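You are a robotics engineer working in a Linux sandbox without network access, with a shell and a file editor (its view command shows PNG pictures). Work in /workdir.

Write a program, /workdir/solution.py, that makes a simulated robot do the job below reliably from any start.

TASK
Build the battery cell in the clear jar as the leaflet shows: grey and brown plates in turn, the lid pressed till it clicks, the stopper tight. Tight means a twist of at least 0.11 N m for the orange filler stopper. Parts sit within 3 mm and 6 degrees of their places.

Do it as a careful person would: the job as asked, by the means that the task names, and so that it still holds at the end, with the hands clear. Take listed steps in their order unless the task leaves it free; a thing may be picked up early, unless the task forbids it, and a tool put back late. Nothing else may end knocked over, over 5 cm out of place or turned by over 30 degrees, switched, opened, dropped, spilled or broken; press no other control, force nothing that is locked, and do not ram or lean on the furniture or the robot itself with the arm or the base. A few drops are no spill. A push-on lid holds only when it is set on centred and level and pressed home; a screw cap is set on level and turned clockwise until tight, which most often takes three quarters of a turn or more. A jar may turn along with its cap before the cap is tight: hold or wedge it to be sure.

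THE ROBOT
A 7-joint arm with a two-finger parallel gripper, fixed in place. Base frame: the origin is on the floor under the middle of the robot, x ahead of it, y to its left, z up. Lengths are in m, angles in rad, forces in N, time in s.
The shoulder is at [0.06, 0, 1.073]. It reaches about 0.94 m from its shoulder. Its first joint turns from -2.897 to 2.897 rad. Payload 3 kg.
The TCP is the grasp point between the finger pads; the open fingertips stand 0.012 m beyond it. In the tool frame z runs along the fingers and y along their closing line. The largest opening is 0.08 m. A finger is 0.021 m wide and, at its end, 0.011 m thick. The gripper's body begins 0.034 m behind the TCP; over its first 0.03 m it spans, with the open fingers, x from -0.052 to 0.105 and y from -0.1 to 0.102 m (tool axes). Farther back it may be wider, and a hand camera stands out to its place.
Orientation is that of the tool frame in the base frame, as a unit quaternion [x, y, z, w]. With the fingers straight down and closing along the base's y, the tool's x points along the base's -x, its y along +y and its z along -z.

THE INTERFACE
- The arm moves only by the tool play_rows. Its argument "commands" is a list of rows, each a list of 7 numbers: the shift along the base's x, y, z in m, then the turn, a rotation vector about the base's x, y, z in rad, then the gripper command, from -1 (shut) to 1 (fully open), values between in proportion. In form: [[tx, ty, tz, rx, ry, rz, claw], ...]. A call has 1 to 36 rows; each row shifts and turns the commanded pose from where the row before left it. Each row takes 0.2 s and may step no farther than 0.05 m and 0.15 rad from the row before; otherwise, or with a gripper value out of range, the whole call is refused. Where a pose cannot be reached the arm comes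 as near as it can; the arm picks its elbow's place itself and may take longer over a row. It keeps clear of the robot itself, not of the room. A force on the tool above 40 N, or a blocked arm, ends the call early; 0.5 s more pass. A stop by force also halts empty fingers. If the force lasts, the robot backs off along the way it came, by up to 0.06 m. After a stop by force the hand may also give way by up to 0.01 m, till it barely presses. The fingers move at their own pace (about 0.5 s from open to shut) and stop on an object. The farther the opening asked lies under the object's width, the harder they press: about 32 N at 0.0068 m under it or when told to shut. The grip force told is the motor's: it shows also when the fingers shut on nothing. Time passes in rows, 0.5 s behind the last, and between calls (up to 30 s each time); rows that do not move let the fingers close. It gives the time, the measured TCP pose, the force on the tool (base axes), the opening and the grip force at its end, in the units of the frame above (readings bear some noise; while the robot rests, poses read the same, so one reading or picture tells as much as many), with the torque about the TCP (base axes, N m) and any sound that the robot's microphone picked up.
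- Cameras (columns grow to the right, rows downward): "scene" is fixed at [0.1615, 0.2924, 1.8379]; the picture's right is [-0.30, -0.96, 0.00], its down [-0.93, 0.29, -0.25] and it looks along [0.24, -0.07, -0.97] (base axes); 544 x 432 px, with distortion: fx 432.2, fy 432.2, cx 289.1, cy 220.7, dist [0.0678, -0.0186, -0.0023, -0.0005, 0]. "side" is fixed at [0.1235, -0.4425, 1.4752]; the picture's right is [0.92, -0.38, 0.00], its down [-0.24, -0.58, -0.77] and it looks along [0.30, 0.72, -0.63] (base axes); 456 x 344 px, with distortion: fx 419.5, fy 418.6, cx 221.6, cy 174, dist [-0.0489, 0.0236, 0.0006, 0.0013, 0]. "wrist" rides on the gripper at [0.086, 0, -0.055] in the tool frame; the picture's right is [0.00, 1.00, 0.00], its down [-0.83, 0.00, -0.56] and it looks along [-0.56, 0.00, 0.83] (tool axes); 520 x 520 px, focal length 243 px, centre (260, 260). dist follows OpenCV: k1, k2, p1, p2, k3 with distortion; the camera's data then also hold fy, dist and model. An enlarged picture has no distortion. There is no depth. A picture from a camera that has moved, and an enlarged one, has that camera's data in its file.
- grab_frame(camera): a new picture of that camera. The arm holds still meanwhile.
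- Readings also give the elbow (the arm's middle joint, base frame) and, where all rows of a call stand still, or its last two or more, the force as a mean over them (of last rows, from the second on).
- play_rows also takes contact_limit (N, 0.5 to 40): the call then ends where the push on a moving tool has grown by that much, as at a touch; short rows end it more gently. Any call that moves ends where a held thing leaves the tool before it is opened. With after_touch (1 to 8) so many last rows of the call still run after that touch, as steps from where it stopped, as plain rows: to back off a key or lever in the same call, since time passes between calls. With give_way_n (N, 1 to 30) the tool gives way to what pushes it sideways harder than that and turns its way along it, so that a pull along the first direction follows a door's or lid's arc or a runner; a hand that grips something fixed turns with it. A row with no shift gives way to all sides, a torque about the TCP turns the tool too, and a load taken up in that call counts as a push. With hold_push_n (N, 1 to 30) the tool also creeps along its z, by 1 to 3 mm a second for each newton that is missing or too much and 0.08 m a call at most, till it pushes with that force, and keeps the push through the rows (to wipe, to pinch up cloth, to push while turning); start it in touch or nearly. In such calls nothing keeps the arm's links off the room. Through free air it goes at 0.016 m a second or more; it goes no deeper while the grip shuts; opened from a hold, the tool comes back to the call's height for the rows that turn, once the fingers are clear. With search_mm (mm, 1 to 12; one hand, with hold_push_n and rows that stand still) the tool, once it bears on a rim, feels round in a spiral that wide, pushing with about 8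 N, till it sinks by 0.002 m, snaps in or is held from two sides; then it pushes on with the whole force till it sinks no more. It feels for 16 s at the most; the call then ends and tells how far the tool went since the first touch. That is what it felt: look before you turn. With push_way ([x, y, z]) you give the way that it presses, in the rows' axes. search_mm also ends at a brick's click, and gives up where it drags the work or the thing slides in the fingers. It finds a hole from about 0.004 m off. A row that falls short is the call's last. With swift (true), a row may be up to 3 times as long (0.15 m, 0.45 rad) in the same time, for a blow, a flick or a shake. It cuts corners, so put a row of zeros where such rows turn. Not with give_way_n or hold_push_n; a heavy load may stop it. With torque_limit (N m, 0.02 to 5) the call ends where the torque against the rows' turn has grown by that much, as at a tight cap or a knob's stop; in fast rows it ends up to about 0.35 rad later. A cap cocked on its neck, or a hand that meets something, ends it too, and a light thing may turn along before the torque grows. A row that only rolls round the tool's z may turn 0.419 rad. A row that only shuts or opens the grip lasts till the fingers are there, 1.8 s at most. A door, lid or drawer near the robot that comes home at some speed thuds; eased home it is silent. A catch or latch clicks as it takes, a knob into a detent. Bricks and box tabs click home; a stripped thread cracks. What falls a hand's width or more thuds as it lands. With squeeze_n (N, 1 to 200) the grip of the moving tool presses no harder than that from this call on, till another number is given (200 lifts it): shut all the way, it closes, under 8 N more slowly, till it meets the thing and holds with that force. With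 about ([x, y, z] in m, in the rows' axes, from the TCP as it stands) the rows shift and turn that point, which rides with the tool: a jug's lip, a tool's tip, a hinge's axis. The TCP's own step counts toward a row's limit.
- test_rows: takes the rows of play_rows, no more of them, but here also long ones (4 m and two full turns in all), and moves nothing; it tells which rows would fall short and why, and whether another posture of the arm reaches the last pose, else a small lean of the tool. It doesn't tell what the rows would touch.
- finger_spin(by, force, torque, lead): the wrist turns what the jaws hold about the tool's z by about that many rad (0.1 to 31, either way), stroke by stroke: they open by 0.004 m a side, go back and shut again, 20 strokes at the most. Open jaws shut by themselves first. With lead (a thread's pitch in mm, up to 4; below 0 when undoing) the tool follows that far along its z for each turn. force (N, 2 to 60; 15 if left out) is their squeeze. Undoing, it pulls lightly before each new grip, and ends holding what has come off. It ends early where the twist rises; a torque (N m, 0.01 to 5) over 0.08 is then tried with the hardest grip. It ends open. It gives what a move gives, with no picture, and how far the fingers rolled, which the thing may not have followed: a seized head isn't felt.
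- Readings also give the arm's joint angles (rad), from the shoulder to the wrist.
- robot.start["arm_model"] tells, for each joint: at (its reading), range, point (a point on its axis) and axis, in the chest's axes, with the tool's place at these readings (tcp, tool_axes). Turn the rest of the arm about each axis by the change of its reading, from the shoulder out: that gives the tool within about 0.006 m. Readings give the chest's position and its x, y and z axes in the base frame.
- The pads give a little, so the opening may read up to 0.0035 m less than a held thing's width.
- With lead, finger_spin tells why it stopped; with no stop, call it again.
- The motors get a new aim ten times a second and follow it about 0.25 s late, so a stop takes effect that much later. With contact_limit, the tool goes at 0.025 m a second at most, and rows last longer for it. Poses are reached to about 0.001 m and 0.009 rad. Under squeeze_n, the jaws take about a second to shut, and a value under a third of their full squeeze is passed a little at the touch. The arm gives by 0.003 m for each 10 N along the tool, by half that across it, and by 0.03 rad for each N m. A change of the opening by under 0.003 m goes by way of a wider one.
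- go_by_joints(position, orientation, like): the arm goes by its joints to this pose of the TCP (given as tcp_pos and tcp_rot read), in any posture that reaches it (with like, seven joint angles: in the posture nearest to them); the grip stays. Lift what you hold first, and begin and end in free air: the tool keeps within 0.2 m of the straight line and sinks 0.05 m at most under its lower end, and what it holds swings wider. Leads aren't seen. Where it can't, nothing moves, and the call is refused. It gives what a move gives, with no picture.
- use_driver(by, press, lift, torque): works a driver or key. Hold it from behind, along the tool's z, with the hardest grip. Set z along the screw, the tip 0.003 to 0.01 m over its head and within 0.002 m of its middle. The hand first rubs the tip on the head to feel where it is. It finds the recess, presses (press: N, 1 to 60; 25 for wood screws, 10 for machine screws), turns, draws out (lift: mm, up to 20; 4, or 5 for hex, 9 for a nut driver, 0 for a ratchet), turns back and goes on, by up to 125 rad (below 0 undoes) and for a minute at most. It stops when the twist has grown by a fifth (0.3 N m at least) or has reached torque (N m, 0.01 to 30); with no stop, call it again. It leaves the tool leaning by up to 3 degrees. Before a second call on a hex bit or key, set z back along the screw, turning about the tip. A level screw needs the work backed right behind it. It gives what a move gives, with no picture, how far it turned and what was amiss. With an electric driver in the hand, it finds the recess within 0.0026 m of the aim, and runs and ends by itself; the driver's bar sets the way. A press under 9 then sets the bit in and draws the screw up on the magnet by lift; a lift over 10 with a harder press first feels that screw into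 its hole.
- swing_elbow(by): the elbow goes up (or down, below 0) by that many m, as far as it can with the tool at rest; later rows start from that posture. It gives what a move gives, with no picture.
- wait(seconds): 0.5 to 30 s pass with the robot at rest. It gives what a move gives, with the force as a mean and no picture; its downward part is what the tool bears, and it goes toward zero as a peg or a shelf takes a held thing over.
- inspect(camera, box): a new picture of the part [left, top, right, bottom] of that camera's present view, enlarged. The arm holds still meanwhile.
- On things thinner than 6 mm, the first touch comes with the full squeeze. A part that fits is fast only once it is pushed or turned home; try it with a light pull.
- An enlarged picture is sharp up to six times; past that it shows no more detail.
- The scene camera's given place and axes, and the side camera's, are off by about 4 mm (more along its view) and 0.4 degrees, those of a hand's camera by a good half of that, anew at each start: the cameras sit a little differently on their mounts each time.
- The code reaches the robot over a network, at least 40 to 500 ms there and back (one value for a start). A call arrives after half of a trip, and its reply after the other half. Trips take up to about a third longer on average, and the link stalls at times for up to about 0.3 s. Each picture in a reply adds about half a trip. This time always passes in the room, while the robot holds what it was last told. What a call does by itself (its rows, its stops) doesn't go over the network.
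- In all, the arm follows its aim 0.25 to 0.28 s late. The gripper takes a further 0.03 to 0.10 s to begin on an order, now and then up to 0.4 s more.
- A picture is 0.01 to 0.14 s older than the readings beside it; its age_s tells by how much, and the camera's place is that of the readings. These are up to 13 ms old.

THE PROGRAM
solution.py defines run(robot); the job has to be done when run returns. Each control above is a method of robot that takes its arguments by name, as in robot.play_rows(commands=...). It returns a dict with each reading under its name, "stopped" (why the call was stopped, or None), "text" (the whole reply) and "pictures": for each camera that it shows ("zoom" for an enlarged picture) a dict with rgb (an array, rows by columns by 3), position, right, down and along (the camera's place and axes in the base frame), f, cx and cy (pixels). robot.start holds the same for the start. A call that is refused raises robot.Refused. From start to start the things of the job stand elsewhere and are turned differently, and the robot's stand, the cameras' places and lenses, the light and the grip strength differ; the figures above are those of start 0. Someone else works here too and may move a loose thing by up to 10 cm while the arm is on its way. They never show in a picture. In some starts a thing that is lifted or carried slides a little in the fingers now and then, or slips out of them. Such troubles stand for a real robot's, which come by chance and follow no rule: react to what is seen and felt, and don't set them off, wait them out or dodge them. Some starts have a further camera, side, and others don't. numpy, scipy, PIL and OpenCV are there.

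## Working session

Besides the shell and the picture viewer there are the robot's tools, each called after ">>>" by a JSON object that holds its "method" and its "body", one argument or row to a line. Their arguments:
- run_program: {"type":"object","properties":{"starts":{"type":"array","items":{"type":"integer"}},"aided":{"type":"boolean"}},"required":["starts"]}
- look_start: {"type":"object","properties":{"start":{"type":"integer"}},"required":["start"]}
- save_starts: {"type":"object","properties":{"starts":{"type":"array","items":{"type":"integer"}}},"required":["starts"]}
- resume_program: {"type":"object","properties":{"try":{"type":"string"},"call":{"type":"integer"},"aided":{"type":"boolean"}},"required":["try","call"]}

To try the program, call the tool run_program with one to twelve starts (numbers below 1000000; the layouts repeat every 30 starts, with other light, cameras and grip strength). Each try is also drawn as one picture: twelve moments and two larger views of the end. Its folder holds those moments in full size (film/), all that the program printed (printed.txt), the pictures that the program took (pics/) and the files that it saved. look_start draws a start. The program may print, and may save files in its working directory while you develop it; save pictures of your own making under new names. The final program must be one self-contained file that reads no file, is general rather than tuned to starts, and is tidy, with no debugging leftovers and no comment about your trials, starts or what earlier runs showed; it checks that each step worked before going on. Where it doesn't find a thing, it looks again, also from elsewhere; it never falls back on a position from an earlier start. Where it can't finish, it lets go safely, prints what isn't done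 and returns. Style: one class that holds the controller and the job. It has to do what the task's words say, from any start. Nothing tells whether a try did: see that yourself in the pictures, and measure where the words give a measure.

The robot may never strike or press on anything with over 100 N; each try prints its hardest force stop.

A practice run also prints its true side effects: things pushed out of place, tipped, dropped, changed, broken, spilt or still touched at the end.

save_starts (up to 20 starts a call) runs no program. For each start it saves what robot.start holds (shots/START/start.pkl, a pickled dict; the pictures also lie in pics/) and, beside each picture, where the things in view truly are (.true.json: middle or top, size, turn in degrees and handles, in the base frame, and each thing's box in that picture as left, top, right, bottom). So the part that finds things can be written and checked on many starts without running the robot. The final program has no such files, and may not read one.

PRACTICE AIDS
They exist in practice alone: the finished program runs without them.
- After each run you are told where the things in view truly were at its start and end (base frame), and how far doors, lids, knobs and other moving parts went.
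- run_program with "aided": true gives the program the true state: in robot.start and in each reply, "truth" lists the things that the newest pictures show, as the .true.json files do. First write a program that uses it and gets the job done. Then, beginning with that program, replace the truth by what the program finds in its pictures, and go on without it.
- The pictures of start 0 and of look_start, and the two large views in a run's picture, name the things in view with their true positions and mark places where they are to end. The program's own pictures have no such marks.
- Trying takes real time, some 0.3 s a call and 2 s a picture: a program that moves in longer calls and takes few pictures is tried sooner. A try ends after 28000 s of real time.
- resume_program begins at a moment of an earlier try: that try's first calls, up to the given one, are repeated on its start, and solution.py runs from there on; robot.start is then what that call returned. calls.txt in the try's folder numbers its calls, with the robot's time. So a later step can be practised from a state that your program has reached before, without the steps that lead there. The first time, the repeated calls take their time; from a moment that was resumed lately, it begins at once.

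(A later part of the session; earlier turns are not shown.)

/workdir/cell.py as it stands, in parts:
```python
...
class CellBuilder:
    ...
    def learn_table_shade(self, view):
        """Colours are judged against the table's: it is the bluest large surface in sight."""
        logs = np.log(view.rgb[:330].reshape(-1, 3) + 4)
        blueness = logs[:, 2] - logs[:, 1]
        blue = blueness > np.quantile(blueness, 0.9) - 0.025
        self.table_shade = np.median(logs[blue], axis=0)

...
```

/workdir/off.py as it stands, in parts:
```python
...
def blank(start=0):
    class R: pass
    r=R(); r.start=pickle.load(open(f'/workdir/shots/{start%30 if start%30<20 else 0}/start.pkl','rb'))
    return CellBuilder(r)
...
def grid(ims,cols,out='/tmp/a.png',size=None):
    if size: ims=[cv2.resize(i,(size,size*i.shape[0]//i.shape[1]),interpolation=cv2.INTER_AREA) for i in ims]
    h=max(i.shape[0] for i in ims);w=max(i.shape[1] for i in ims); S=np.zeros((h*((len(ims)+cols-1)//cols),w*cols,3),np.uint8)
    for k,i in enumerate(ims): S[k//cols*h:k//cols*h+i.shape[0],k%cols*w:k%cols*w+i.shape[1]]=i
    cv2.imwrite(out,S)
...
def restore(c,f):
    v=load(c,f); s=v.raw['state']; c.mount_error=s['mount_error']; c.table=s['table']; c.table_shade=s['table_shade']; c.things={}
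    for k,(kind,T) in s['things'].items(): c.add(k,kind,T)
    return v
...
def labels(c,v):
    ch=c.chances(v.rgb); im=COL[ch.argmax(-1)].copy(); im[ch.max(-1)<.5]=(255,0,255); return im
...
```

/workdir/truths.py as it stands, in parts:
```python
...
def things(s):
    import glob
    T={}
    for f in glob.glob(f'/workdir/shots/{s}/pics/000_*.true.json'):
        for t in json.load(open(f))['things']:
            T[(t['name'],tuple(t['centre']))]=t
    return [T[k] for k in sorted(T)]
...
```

```bash
cd /workdir; cat src/f_job.py; cat devrun.py off.py ed.py solution.py; cat /tmp/st.py
```

```text
    # ------------------------------------------------------------------ planning grasps

    def strain(self, tools, opening, thing):
        """How awkward it is to come to these tool poses and to leave them; infinite where it can't be done."""
        others = self.obstacles([thing])
        cost = np.full(len(tools), np.inf)
        which = np.flatnonzero(self.hand_gaps(tools, opening, self.table_box()) > 0.3 * MM)
        room = np.full(len(tools), 0.05)
        for back in (0, 0.02, 0.045, HOVER):
            room[which] = np.minimum(room[which], self.hand_gaps(tools[which] @ pose(-Z * back), opening, others))
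            which = which[room[which] > 1.5 * MM]
        if len(which):
            stations = np.concatenate([tools[which], tools[which] @ pose(-Z * HOVER), shifted(tools[which], Z * HOVER)])
            joints, reachable = self.inverse(stations)
            reachable &= self.arm_gaps(joints, tuple(np.concatenate(pair) for pair in zip(others, self.table_box()))) > 0.005
            joints = joints.reshape(3, -1, 7)
            reachable = reachable.reshape(3, -1).all(0) & (np.ptp(joints, axis=0).max(1) < 1)
            tilt = np.arccos(np.clip(-tools[which, 2, 2], -1, 1))
            cost[which] = np.where(reachable, (tilt / (25 * DEG)) ** 2 + (tilt / (50 * DEG)) ** 4 + ((joints[0, :, 6] + 0.4) / 2.5) ** 2
                                   + 3 * np.maximum(1 - room[which] / 0.015, 0) ** 2, np.inf)
        return cost

    def grip_costs(self, thing, grips, places, room):
        """The strain of each grip on the thing in each of these poses, with the fingers open by `room`."""
        costs = np.zeros((len(grips), len(places)))
        for width in {g.width for g in grips}:
            which = [k for k, g in enumerate(grips) if g.width == width]
            tools = np.array([at @ grips[k].tool for k in which for at in places])
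            costs[which] = self.strain(tools, width + room, thing).reshape(len(which), -1)
        return costs

    def best_pair(self, thing, grips, costs, berths):
        """Of grips with their costs so far, and berths for the thing, the cheapest pair: (cost, grip, berth)."""
        best = (np.inf, None, None)
        order = np.argsort(costs)[:np.isfinite(costs).sum() if berths else 0]
        extra = np.array([berth.cost for berth in berths])
        for some in np.array_split(order, len(order) * len(berths) // 200 + 1):
            if len(some) and costs[some[0]] + extra.min() + 0.2 < best[0]:
                total = self.grip_costs(thing, [grips[k] for k in some], [self.where(berth) for berth in berths], RELEASE)
                total += costs[some, None] + extra
                row, column = np.unravel_index(total.argmin(), total.shape)
                best = min(best, (total[row, column], grips[some[row]], berths[column]), key=lambda entry: entry[0])
        return best

    def take_costs(self, thing, at):
        grips = GRIPS[thing.kind]
        return self.grip_costs(thing, grips, [at], APPROACH)[:, 0] + [g.cost for g in grips]

    def free_slots(self, thing):
        """The berths that a plate's rack has free."""
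        if "plate" not in thing.kind:
            return []
        rack = self.things[thing.kind.replace("plate", "rack")]
        taken = np.array([self.middle(other) for other in self.placed() if "plate" in other.kind and other is not thing] + [-Z])
        return [berth for slot in self.slots(rack) for berth in berths(rack.name, slot[:3, 3] / MM, 0, 20, 2)
                if np.linalg.norm(taken - (rack.pose @ slot)[:3, 3] - 0.045 * Z, axis=1).min() > 0.03]

    def free_spots(self, thing):
        """A few points on the table with much room round them."""
        points = np.array([[*(self.shoulder[:2] + radius * np.array([np.cos(bearing), np.sin(bearing)])), self.table]
                           for radius in np.arange(0.36, 0.72, 0.03) for bearing in self.work + np.arange(-1, 1, 0.06)])
        rims = points[:, None] + np.vstack([ROUND, np.negative(ROUND)]) * (thing.shape.radius + 0.03)
        bare = np.zeros(rims.shape[:2], bool)
        for view in self.table_views:
            column, row = np.moveaxis(self.project(view, rims)[0].clip(-1, len(view.rgb)).astype(int) + 1, -1, 0)
            bare |= np.pad(self.chances(view.rgb)[..., TABLE], 1)[row, column] > 0.8
        frames, halves = self.obstacles([thing])
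        local = np.einsum("bij,nbi->nbj", frames[:, :3, :3], points[:, None] - frames[:, :3, 3])
        room = np.linalg.norm(np.maximum(np.abs(local) - halves, 0), axis=-1).min(1) - thing.shape.radius
        merit = np.minimum(room, 0.1) - 0.1 * np.linalg.norm(points - self.things["base"].pose[:3, 3], axis=1)
        spots = []
        for k in np.argsort(-merit):
            if bare[k].all() and room[k] > 0.02 and all(np.linalg.norm(points[k] - spot) > 0.14 for spot in spots):
                spots.append(points[k])
        return spots[:3]

    def stands(self, thing, seats):
        """Berths in which a part can be set down to be taken anew, each with the cost of going on from there."""
        stands = self.free_slots(thing)
        for spot, rest, yaw in product(self.free_spots(thing), RESTS[thing.kind][:2], np.arange(0, 360, 30) * DEG):
            at = pose(turn=Z * yaw) @ pose(turn=rest)
            at[:3, 3] = spot - [*(at[:2, :3] @ thing.shape.middle), place(at, thing.shape.corners)[:, 2].min()]
            stands.append(SimpleNamespace(host="base", at=np.linalg.inv(self.things["base"].pose) @ at, depth=0))
        seat_costs = self.grip_costs(thing, GRIPS[thing.kind], [self.where(seat) for seat in seats[::len(seats) // 8 + 1]], RELEASE).min(1)
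        order = np.argsort(seat_costs + [g.cost for g in GRIPS[thing.kind]])[:80]
        grips = [GRIPS[thing.kind][k] for k in order]
        if stands:
            costs = self.grip_costs(thing, grips, [self.where(stand) for stand in stands], APPROACH)
            for stand, cost in zip(stands, (costs.T + seat_costs[order] + [g.cost for g in grips]).min(1)):
                stand.cost = DETOUR + min(cost, self.random.uniform(40, 50))
        return stands

    def plan(self, thing, grips, costs, seats):
        """The best grip and the berth to go to with it, which is a seat unless a detour is easier."""
        best = self.best_pair(thing, grips, costs, seats)
        if best[0] > costs.min() + DETOUR + 3:
            best = min(best, self.best_pair(thing, grips, costs, self.stands(thing, seats)), key=lambda entry: entry[0])
        self.log("plan", thing.name, round(best[0], 2), best[1] and (best[1].width, best[1].tool[:3, 2], best[2].host))
        return best[1:]

    def choose(self, parts, seats):
        """The part to take next and its grip: one that lies about goes first if it is in the way or easy to take."""
        def turn(thing):
            if thing.rack:
                return 2 + np.linalg.norm(self.middle(thing) - self.shoulder)
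            if np.linalg.norm((self.middle(thing) - self.middle(self.things["jar"]))[:2]) < 0.07:
                return 0
            return 1 if thing.pose[2, 2] > 0.6 else 9

        for thing in sorted(parts, key=turn):
            chosen, _ = self.plan(thing, GRIPS[thing.kind], self.take_costs(thing, thing.pose), seats)
            if chosen:
                return thing, chosen
        raise RuntimeError(f"there is no way to take a {parts[0].kind}")

    # ------------------------------------------------------------------ handling parts

    def pick(self, thing, chosen):
        """Takes hold of a thing, looking at it twice on the way, and lifts it clear."""
        self.opening = chosen.width + APPROACH
        self.travel(thing.pose @ chosen.tool @ pose(-Z * HOVER))
        view = self.confirm(thing, spread(4, 0.5, 1, 4), 8 * MM)
        if view:
            self.move(thing.pose @ chosen.tool @ pose(-Z * 0.028), 0.015)
        if not view or not self.confirm(thing, spread(1, 0.5, 1, 1), 3 * MM, [view]):
            self.lose(thing, "is not where it was")
        target = thing.pose @ chosen.tool
        self.follow([target @ pose(-Z * back) for back in np.linspace(0.026, 0, 8)], contact_limit=5)
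        if 1.3 * MM < self.off(target) < 3.5 * MM:
            self.follow([target], contact_limit=5)
        if self.off(target) < 3.5 * MM:
            self.set_opening(0)
        self.log("grip", thing.name, self.width, difference(target, self.tool) / spread(1, 1, 1, 1))
        if not chosen.width - 4 * MM < self.width < chosen.width + 2.5 * MM:
            self.back_off(chosen.width + APPROACH)
            self.lose(thing, "is not between the fingers")
        thing.rack = None
        self.held = SimpleNamespace(thing=thing, at=np.linalg.inv(self.tool) @ thing.pose, width=self.width)
        self.held.at[1, 3] -= place(self.held.at, chosen.centre[None])[0, 1]
        heights = np.array([shifted(self.tool, Z * rise) for rise in np.arange(0.035, 0.16, 0.01)])
        clear = gaps_between(boxes_of(thing.shape, heights @ self.held.at), self.obstacles([thing])) > 0.02
        self.move(heights[clear.argmax()], 0.012)

    def measure_held(self, host=None):
        """Finds how the held thing sits between the fingers, and follows the thing that it is to go into."""
        thing = self.held.thing
        view = self.look(thing, 0.02)
        closing = self.tool[:3, 1]
        sideways = unit(np.cross(closing, -Z))
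        axes = np.column_stack([sideways, closing, np.cross(sideways, closing)])
        before, found = self.tool @ self.held.at, []
        for slide, reach, favour in ((0, 2.5 * MM, 0.05), (1, 12 * MM, 0)):
            thing.pose = before
            doubt = spread(0.3, 0.4, 0.5, 0.5) + slide * np.array([1.5 * MM, 0.3 * MM, 6 * MM, 0.5 * DEG, 3 * DEG, DEG])
            found.append((self.fit(thing, [view], doubt, reach, axes) + favour, thing.pose))
        support, thing.pose = max(found, key=lambda entry: entry[0])
        self.log("held", thing.name, [round(f[0], 2) for f in found], round(self.judge(thing, [view]), 2), (difference(before, thing.pose).reshape(2, 3) @ axes).ravel() / spread(1, 1, 1, 1))
        if support < 0.3:
            thing.pose = before
        self.held.at = np.linalg.inv(self.tool) @ thing.pose
        if host in self.things and host != "base":
            self.refit(self.things[host], view)

    def lower(self, berth):
        """Lowers the held thing into a berth by feel, trying a little to each side. True once it is there."""
        thing, depth = self.held.thing, berth.depth
        enough = 1.5 * MM if berth.host == "jar" else 3.5 * MM

        def tool_at(height, aside=np.zeros(3)):
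            return shifted(self.where(berth) @ pose(aside), Z * height) @ np.linalg.inv(self.held.at)

        def left():
            return (thing.pose - self.where(berth))[2, 3]

        self.travel(tool_at(depth + 0.025))
        for aside in np.array([(0, 0, 0), (0, 0, 0), (0, 1, 0), (0, -1, 0), (1, 0, 0), (-1, 0, 0)]) * MM:
            self.measure_held(berth.host)
            self.move(tool_at(depth + 0.005, aside), 0.008)
            for limit in (6, 12, 16):
                heights = [left()]
                while heights[-1] > -3 * MM:
                    heights.append(heights[-1] - (5 * MM if 9 * MM < heights[-1] < depth - 8 * MM else 1.5 * MM))
                self.follow([tool_at(height, aside) for height in heights[1:]], contact_limit=limit)
                self.log("lower", thing.name, limit, round(left() / MM, 1), self.force, self.sounds)
                if left() > enough:
                    self.measure_held()
                if left() < enough:
                    return True
                if left() > depth - 4 * MM:
                    break
            self.move(shifted(self.tool, Z * (depth + 0.02 - left())), 0.008)
        return False

    def press_home(self):
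        """Presses the held lid down until it snaps."""
        for limit in (15, 25, 35):
            if "snap" in self.sounds:
                return
            self.follow(self.line(self.tool, shifted(self.tool, -Z * 0.012), MM), contact_limit=limit)
            self.log("press", limit, self.tool[2, 3], self.force, self.sounds)

    def back_off(self, opening):
        """Opens the fingers and draws them back."""
        self.held = None
        self.set_opening(opening)
        self.move(self.tool @ pose(-Z * 0.045), 0.015)

    def set_down(self, berth):
        """Puts the held thing into a berth, lets go of it and looks where it is."""
        thing, self.sounds = self.held.thing, ""
        if not self.lower(berth):
            raise RuntimeError(f"the {thing.name} does not go into its place")
        if thing.kind == "lid" and berth.host == "jar":
            self.press_home()
        self.back_off(self.held.width + RELEASE)
        if not self.confirm(thing, spread(1.5, 1.5, 1.5, 1.5), 4 * MM):
            self.lose(thing, "did not stay where it was put")

    def seated(self, thing, seats):
        """Whether the thing's pose is that of a seat."""
        errors = [difference(self.where(seat) @ pose(thing.shape.middle), thing.pose @ pose(thing.shape.middle)) for seat in seats]
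        error = min(errors, key=lambda e: abs(e[5]))
        if np.linalg.norm(error[:3]) < 0.02:
            self.log("seated", thing.name, error / spread(1, 1, 1, 1))
        if thing.kind == "stopper":
            return np.linalg.norm(error[:2]) < 4 * MM and error[2] < 4 * MM and np.linalg.norm(error[3:5]) < 10 * DEG
        return np.linalg.norm(error[:3]) < 2.8 * MM and np.linalg.norm(error[3:5]) < 4 * DEG and abs(error[5]) < 5.5 * DEG

    # ------------------------------------------------------------------ the job

    def advance(self, kind, seats):
        """Does the next thing that brings a part of this kind nearer to its seat. True if one sits there."""
        parts = [thing for thing in self.things.values() if thing.kind == kind and not thing.done]
        if not self.held:
            for thing in parts:
                if thing.pose is None:
                    self.search(thing, seats)
                if self.seated(thing, seats):
                    thing.done = True
                    return True
            if kind == "stopper" and not self.study(parts[0]):
                return False
            self.pick(*self.choose(parts, seats))
        self.measure_held()
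        holding = SimpleNamespace(tool=np.linalg.inv(self.held.at), width=self.held.width)
        _, berth = self.plan(self.held.thing, [holding], np.zeros(1), seats)
        if berth is None:
            raise RuntimeError(f"there is nowhere to put the {kind}")
        self.set_down(berth)
        return False

    def install(self, kind, seats):
        for _ in range(ATTEMPTS):
            try:
                if self.advance(kind, seats):
                    return
            except RuntimeError as trouble:
                print(f"Trying again, as {trouble}.")
        raise RuntimeError(f"the {kind} could not be put in its place")

    def tighten(self):
        """Takes the stopper in line with the filler neck and screws it tight."""
        stopper, lid = self.things["stopper"], self.things["lid"]
        grips = [g for way in ROUND for g in grip((0, 0, 22), way, 0, 28.6)]
        axis = lid.pose.copy()
        axis[:3, 3] += axis[:3, 2] * (stopper.pose - lid.pose)[2, 3]
        tools = axis @ np.array([g.tool for g in grips])
        self.opening = 28.6 * MM + APPROACH
        target = tools[self.strain(tools, self.opening, stopper).argmin()]
        self.travel(target @ pose(-Z * 0.045))
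        self.move(target @ pose(-Z * 0.03), 0.008, 0.6 * MM)
        self.move(target, 0.005, 0.6 * MM, contact_limit=6)
        for _ in range(3):
            reply = self.note(self.robot.finger_spin(by=4 * np.pi, torque=0.16, lead=3))
            self.log("spin", {k: v for k, v in reply.items() if k not in ("text", "pictures", "joint angles", "elbow", "chest position", "chest axes")})
            if reply["stopped"]:
                break
        self.back_off(28.6 * MM + APPROACH)
        self.confirm(stopper, spread(1, 3, 1, 1), 5 * MM)
        self.seated(stopper, STEPS[-1][1])

    def log(self, *words):
        pass

    def run(self):
        self.survey()
        for kind, seats in STEPS:
            self.install(kind, seats)
        self.tighten()


def run(robot):
    CellBuilder(robot).run()
"""dev wrapper: logs to file, saves views, compares with truth when aided"""
import sys,pickle,contextlib,traceback,time,importlib.util
import numpy as np
np.set_printoptions(precision=1,suppress=True,linewidth=200,legacy='1.25')
def make(cell):
    class Dev(cell.CellBuilder):
        n=0
        def log(s,*w): print(f'[{s.n}|{getattr(s,"now",0):.0f}]',*[round(float(x),4) if isinstance(x,(float,np.floating)) else x for x in w],flush=True)
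        def note(s,r):
            s.now=r['time']
            if r.get('stopped') and 'as much as was asked' not in r['stopped']: s.log('STOPPED',r['stopped'][:150])
            if r.get('heard'): s.log('HEARD',r['heard'])
            return super().note(r)
        def view_of(s,pic):
            v=super().view_of(pic); s.n+=1
            d=dict(pic); d.update(tool=s.tool,width=s.width,state=dict(mount_error=s.mount_error,table=s.table,table_shade=s.table_shade,things={k:(t.kind,t.pose) for k,t in s.things.items()},held=s.held and s.held.thing.name))
            pickle.dump(d,open(f'v{s.n}.pkl','wb')); return v
    return Dev
def main(robot,job=None,patch=None):
    with open('log.txt','w') as f, contextlib.redirect_stdout(f):
        t=time.time()
        try:
            spec=importlib.util.spec_from_file_location('cell','/workdir/cell.py'); cell=importlib.util.module_from_spec(spec); spec.loader.exec_module(cell)
            D=make(cell)
            if patch: D=patch(D,cell)
            c=D(robot); job(c,cell) if job else c.run()
        except Exception: traceback.print_exc(file=f)
        print('real',round(time.time()-t),'cpu',round(time.process_time()))
"""offline helpers"""
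import sys,pickle,glob,os,re
sys.path.insert(0,'/workdir')
import numpy as np, cv2
os.system('cd /workdir; cat src/[a-z]_*.py > cell.py')
from cell import *
np.set_printoptions(precision=2,suppress=True,linewidth=170)
def blank(start=0):
    class R: pass
    r=R(); r.start=pickle.load(open(f'/workdir/shots/{start%30 if start%30<20 else 0}/start.pkl','rb'))
    return CellBuilder(r)
def load(c,f):
    d=pickle.load(open(f,'rb'))
    if 'tool' in d: c.tool=d['tool']
    else: c.tool=np.eye(4); c.tool[:3,:3]=d['R']; c.tool[:3,3]=d['p']
    c.width=d['width']; v=c.view_of(d); v.raw=d; return v
def add(c,name,kind,T):
    t=SimpleNamespace(name=name,kind=kind,shape=SHAPES[kind],pose=T); c.things[name]=t; return t
KIND={'grey negative plate':'grey plate','brown positive plate':'brown plate','long post strap':'long strap','short post strap':'short strap','black cell lid':'lid','orange filler stopper':'stopper','grey plate board':'grey rack','brown plate board':'brown rack','vent rest':'rest','clear cell jar':'jar','leaflet':'leaflet'}
def truth_pose(t):
    k=KIND[t['name']]; R=pose(turn=Z*t['yaw']*DEG+(Z*np.pi if k=='grey plate' else 0))
    if t.get('tilt',0)>80 and k=='stopper': R=R@pose(turn=Y*np.pi/2)
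    if k=='leaflet': return shifted(R,[*t['centre'][:2],.74])
    return shifted(R@pose(-SHAPES[k].middle),t['centre'])
def from_truth(c,T):
    c.things={}
    for i,t in enumerate(T):
        k=KIND[t['name']]
        if k not in SHAPES: continue
        th=add(c,k+(str(i) if 'plate' in k else ''),k,truth_pose(t))
        if k=='jar': add(c,'base','base',shifted(th.pose,-12*MM*Z))
def draw(c,v,things,scale=1):
    im=cv2.resize(np.clip(v.rgb,0,255).astype(np.uint8)[...,::-1].copy(),None,fx=scale,fy=scale,interpolation=cv2.INTER_CUBIC)
    for t in things:
        cl=c.edge_clues(t,v,1.2*MM)
        if not cl: continue
        uv,_=c.project(v,cl.points); ok=(cl.strengths*np.exp(-.5*(cl.offsets/2/cl.blur[:,None])**2)).max(1)
        for p,o in zip(uv,ok): cv2.circle(im,tuple(np.round(((p+.5)*scale-.5)*16).astype(int)),18,(0,255,0) if o>.4 else (255,0,255),-1,cv2.LINE_AA,4)
    return im
def grid(ims,cols,out='/tmp/a.png',size=None):
    if size: ims=[cv2.resize(i,(size,size*i.shape[0]//i.shape[1]),interpolation=cv2.INTER_AREA) for i in ims]
    h=max(i.shape[0] for i in ims);w=max(i.shape[1] for i in ims); S=np.zeros((h*((len(ims)+cols-1)//cols),w*cols,3),np.uint8)
    for k,i in enumerate(ims): S[k//cols*h:k//cols*h+i.shape[0],k%cols*w:k%cols*w+i.shape[1]]=i
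    cv2.imwrite(out,S)
def err(T,U,mid=np.zeros(3)):
    d=difference(T@pose(mid),U@pose(mid)); return np.r_[d[:3]/MM,d[3:]/DEG]
def restore(c,f):
    v=load(c,f); s=v.raw['state']; c.mount_error=s['mount_error']; c.table=s['table']; c.table_shade=s['table_shade']; c.things={}
    for k,(kind,T) in s['things'].items(): c.add(k,kind,T)
    return v
COL=np.uint8([(200,160,120),(60,150,220),(130,130,130),(10,10,10),(30,40,100),(210,240,240),(0,0,255),(255,0,0),(0,140,255)])
def labels(c,v):
    ch=c.chances(v.rgb); im=COL[ch.argmax(-1)].copy(); im[ch.max(-1)<.5]=(255,0,255); return im
def tint(c,rgb):
    l=np.log(rgb+4)-c.table_shade; return np.stack([l[...,0]-l[...,1],l[...,2]-l[...,1],l.mean(-1)],-1)
def show(run,ns,name=None,cols=3,size=520,after=1,fit=None):
    """views ns with overlay of thing (state taken from the next view's file if it isn't held)"""
    c=blank(int(re.findall(r'start(\d+)',run)[0])); ims=[]
    for n in ns:
        v=restore(c,f'runs/{run}/v{n}.pkl'); held=v.raw['state']['held']
        nm=name or held
        if nm and nm!=held and os.path.exists(f'runs/{run}/v{n+after}.pkl'):
            T=pickle.load(open(f'runs/{run}/v{n+after}.pkl','rb'))['state']['things'][nm][1]
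            if T is not None and pickle.load(open(f'runs/{run}/v{n+after}.pkl','rb'))['state']['held']!=nm: c.things[nm].pose=T
        th=[c.things[nm]] if nm and c.things[nm].pose is not None else []
        if fit and th: print(n,c.fit(th[0],[v],*fit))
        im=draw(c,v,th,size/v.rgb.shape[0]); cv2.putText(im,str(n),(5,22),0,.7,(0,255,255),2); ims.append(im)
    grid(ims,cols)
def scene(s):
    import truths
    c=blank(s); T=truths.things(s); c.things={}; n={}
    for t in T:
        k=KIND[t['name']]; n[k]=n.get(k,0)+1
        P=truth_pose(t)
        th=c.add(k+(f' {n[k]}' if 'plate' in k else ''),k,P)
        if k=='jar': c.add('base','base',shifted(P,-12*MM*Z))
    for col in ('grey','brown'):
        pl=[t for t in c.placed() if t.kind==col+' plate']
        if col+' rack' not in c.things and pl:
            P=pl[0].pose.copy(); P[:3,3]=np.mean([t.pose[:3,3] for t in pl],0)-6*MM*Z; c.add(col+' rack',col+' rack',P)
    return c
def states(run):
    n=1
    while os.path.exists(f'/workdir/runs/{run}/v{n}.pkl'):
        yield n,pickle.load(open(f'/workdir/runs/{run}/v{n}.pkl','rb'))['state']; n+=1
def surveyed(run):
    c=blank(int(re.findall(r'start(\d+)',run)[0]))
    n=next(n for n,s in states(run) if 'long strap' in s['things']); restore(c,f'runs/{run}/v{n}.pkl'); return c
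def sub(f,a,b):
    f='/workdir/src/'+[n for n in __import__('os').listdir('/workdir/src') if n.startswith(f)][0]
    s=open(f).read(); assert s.count(a)==1,(f,a,s.count(a)); open(f,'w').write(s.replace(a,b))
def method(f,name,new):
    """replace a whole method"""
    import re
    f='/workdir/src/'+[n for n in __import__('os').listdir('/workdir/src') if n.startswith(f)][0]
    s=open(f).read(); m=re.search(r'    def %s\(.*?(?=\n    def |\n    # ---|\n\ndef |\Z)'%name,s,re.S); assert m,name
    open(f,'w').write(s[:m.start()]+new.strip('\n')+('\n' if new.strip() else '')+s[m.end()+(0 if new.strip() else 1):])
import atexit,os
atexit.register(lambda: os.system('cd /workdir; cat src/[a-z]_*.py > cell.py; python3 -m py_compile cell.py'))
import sys; sys.path.insert(0,'/workdir')
import devrun
def job(c,m):
    c.survey()
    for kind,seats in m.STEPS[-2:]: c.install(kind,seats)
    c.tighten()
def run(robot): devrun.main(robot,job)
from off import *
import cell
np.set_printoptions(precision=2)
def stopper_scenes():
  for s in (0,4,12,16,19,-19,1):
    if s in (0,4,12,16):
        c=surveyed('015_start4' if s==4 else f'016_start{s}')
        st=pickle.load(open({4:'runs/015_start4/v94.pkl',12:'runs/016_start12/v28.pkl',0:'runs/016_start0/v25.pkl'}.get(s,f'runs/016_start{s}/v23.pkl'),'rb'))['state']['things']['stopper'][1]; c.things['stopper'].pose=st
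    else:
        c=scene(abs(s)); J=c.things['jar'].pose
        c.add('rest','rest',shifted(J@pose([.08,.145,0]),-12*MM*Z)); c.add('leaflet','leaflet',shifted(J@pose([0,.29,0]),-12*MM*Z)@pose(turn=RESTS['leaflet'][0]))
        if s<0: th=c.things['stopper']; th.pose=nudged(th.pose,np.r_[0,0,0,0,0,np.pi],th.shape.middle)
    yield s,c
def late(c):
    for kind,seats in STEPS[:-1]:
        parts=[t for t in c.placed() if t.kind==kind and not t.done]
        if parts: parts[0].pose=c.where(seats[0]); parts[0].done=True
```

View /workdir/start0/pics/000_scene.png

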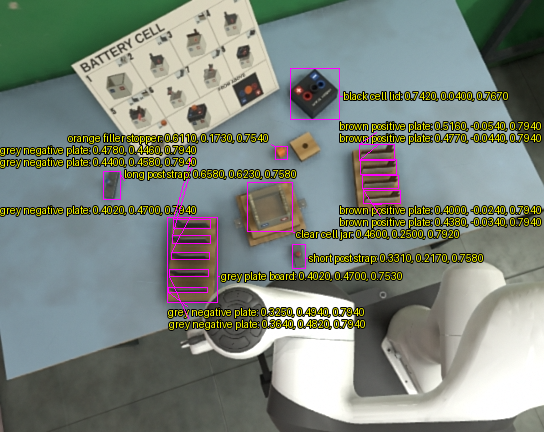

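```bash
cd /workdir; ls; ls runs; cat truths.py | head -40; python3 - <<'E'
import truths
for s in range(20):
    T=truths.things(s)
    print(s,[(t['name'][:12],[round(x,3) for x in t['centre']],t.get('tilt')) for t in T if 'stopper' in t['name'] or 'jar' in t['name'] or (t.get('tilt') or 0)>5 and 'leaf' not in t['name']])
E
```

```text
__pycache__
cell.py
dev.py
devrun.py
dims.py
ed.py
lg
meas.py
off.py
pics
runs
sheet.py
shots
solution.py
src
start0
truths.py
002_start0
003_start0
004_start0
005_start0
006_start0
007_start2
008_start2
008_start32
008_start4
008_start5
009_start1
009_start10
009_start11
009_start17
009_start2
009_start3
009_start32
009_start4
009_start5
009_start6
010_start1
010_start11
010_start2
010_start3
010_start32
010_start4
010_start5
010_start6
011_start4
012_start4
013_start4
014_start4
015_start4
016_start0
016_start12
016_start16
016_start3
import json,pickle,numpy as np
def things(s):
    import glob
    T={}
    for f in glob.glob(f'/workdir/shots/{s}/pics/000_*.true.json'):
        for t in json.load(open(f))['things']:
            T[(t['name'],tuple(t['centre']))]=t
    return [T[k] for k in sorted(T)]
if __name__=='__main__':
  names=set()
  for s in range(20):
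    T=things(s)
    names|={t['name'] for t in T}
    j=([t for t in T if 'jar' in t['name']] or [dict(centre=[0,0,0],yaw=0)])[0]
    a=np.radians(j['yaw']);R=np.array([[np.cos(a),np.sin(a)],[-np.sin(a),np.cos(a)]])
    o=f"{s} jar {j['centre'][:2]} {j['yaw']:.0f} "
    for n in ['grey neg','brown pos','long','short','lid','stopper','rest']:
        L=[t for t in T if n in t['name']]
        if not L: o+=f'| {n} none';continue
        c=np.mean([t['centre'] for t in L],0)
        r=R@(c[:2]-j['centre'][:2])
        o+=f"| {n[:5]}{len(L) if len(L)>1 else ''} {r[0]*100:.0f},{r[1]*100:.0f} r{np.hypot(c[0]-.06,c[1]):.2f} y{(L[0]['yaw']-j['yaw']+180)%360-180:.0f}"+(f" T{L[0]['tilt']}" if L[0]['tilt'] else '')
    print(o)
  print(names)
0 [('clear cell j', [0.46, 0.25, 0.792], 0), ('orange fille', [0.611, 0.173, 0.754], 90)]
1 [('clear cell j', [0.29, 0.502, 0.792], 0), ('orange fille', [0.381, 0.434, 0.754], 0)]
2 [('clear cell j', [0.46, 0.15, 0.792], 0), ('orange fille', [0.705, -0.05, 0.754], 0)]
3 [('clear cell j', [0.29, 0.502, 0.792], 0), ('orange fille', [0.22, 0.427, 0.754], 0)]
4 [('clear cell j', [0.51, 0.25, 0.792], 0), ('orange fille', [0.461, 0.155, 0.754], 0)]
5 [('clear cell j', [0.46, 0.2, 0.792], 0), ('orange fille', [0.678, 0.219, 0.754], 0)]
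6 [('clear cell j', [0.255, 0.537, 0.792], 0), ('orange fille', [0.09, 0.549, 0.754], 0)]
7 [('orange fille', [0.464, 0.638, 0.754], 0)]
8 [('clear cell j', [0.29, 0.431, 0.792], 0), ('orange fille', [0.589, 0.36, 0.754], 0)]
9 [('orange fille', [0.181, 0.571, 0.754], 0)]
10 [('clear cell j', [0.255, 0.467, 0.792], 0), ('orange fille', [0.291, 0.592, 0.754], 0)]
11 [('clear cell j', [0.2, -0.46, 0.792], 0), ('orange fille', [0.2, -0.601, 0.754], 0)]
12 [('clear cell j', [0.51, 0.2, 0.792], 0), ('orange fille', [0.618, 0.181, 0.754], 90)]
13 [('orange fille', [0.699, 0.079, 0.754], 0)]
14 [('clear cell j', [0.29, 0.502, 0.792], 0), ('orange fille', [0.142, 0.479, 0.754], 0)]
15 [('orange fille', [0.228, 0.513, 0.754], 0)]
16 [('orange fille', [0.345, 0.37, 0.76], 12)]
17 [('clear cell j', [0.219, 0.502, 0.792], 0), ('orange fille', [0.52, 0.331, 0.754], 0)]
18 [('clear cell j', [0.255, 0.608, 0.792], 0), ('orange fille', [0.549, 0.582, 0.754], 0)]
19 [('clear cell j', [0.29, 0.502, 0.792], 0), ('orange fille', [0.378, 0.583, 0.754], 90)]
```

```bash
cd /workdir; grep -n "find\|stock\|jar" runs/016_start12/log.txt | head -16 | cut -c1-200; cat > /tmp/t.py <<'E'
from off import *
import truths
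c=blank(12)
vs=[restore(c,f'runs/016_start12/v{n}.pkl') for n in (3,4,5)]
c.learn_table_shade(vs[1])
grid([np.clip(v.rgb,0,255).astype(np.uint8)[...,::-1] for v in vs]+[labels(c,v) for v in vs],3,size=420)
E
python3 - < /tmp/t.py
```

```text
1:[5|12] find leaflet False [(1.0, 0.76, 0.72)]
2:[5|12] find brown rack False [(1.0, 0.47, 0.32), (0.97, 0.45, 0.31)]
3:[7|32] find brown rack False [(1.0, 0.54, 0.31), (0.96, 0.48, 0.3)]
4:[9|55] find brown rack False [(1.0, 0.44, 0.3), (0.99, 0.54, 0.74)]
5:[9|55] find grey rack False [(0.99, 0.69, 0.57), (1.0, 0.67, 0.65)]
6:[9|55] find base False [(1.0, 0.8, 0.73)]
8:[13|105] jar 0.794 [ 2.4  1.4 -1.5 -0.  -0.   0.2] [-0.   1.7 -0.7 -0.  -0.1  0.1]
9:[14|112] stock brown rack [1.8900466497701665, 1.5028283182516093]
10:[15|117] stock grey rack [1.7973316419359346, 1.5695418186127226]
11:[18|129] find lid False [(1.0, 0.54, 0.69)]
12:[18|129] find stopper False [(1.0, 0.8, 0.75)]
13:[18|129] find rest False [(1.0, 0.85, 0.8)]
14:[18|129] find short strap False [(0.98, 0.44, 0.44), (1.0, 0.46, 0.44)]
15:[18|129] find long strap False [(1.0, 0.19, 0.31)]
16:[18|129] plan lid 0.25 (0.023600000000000003, array([ 0.,  0., -1.]), 'jar')
21:[21|172] plan lid 0.11 (0.0227, array([-0.,  0., -1.]), 'jar')
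```

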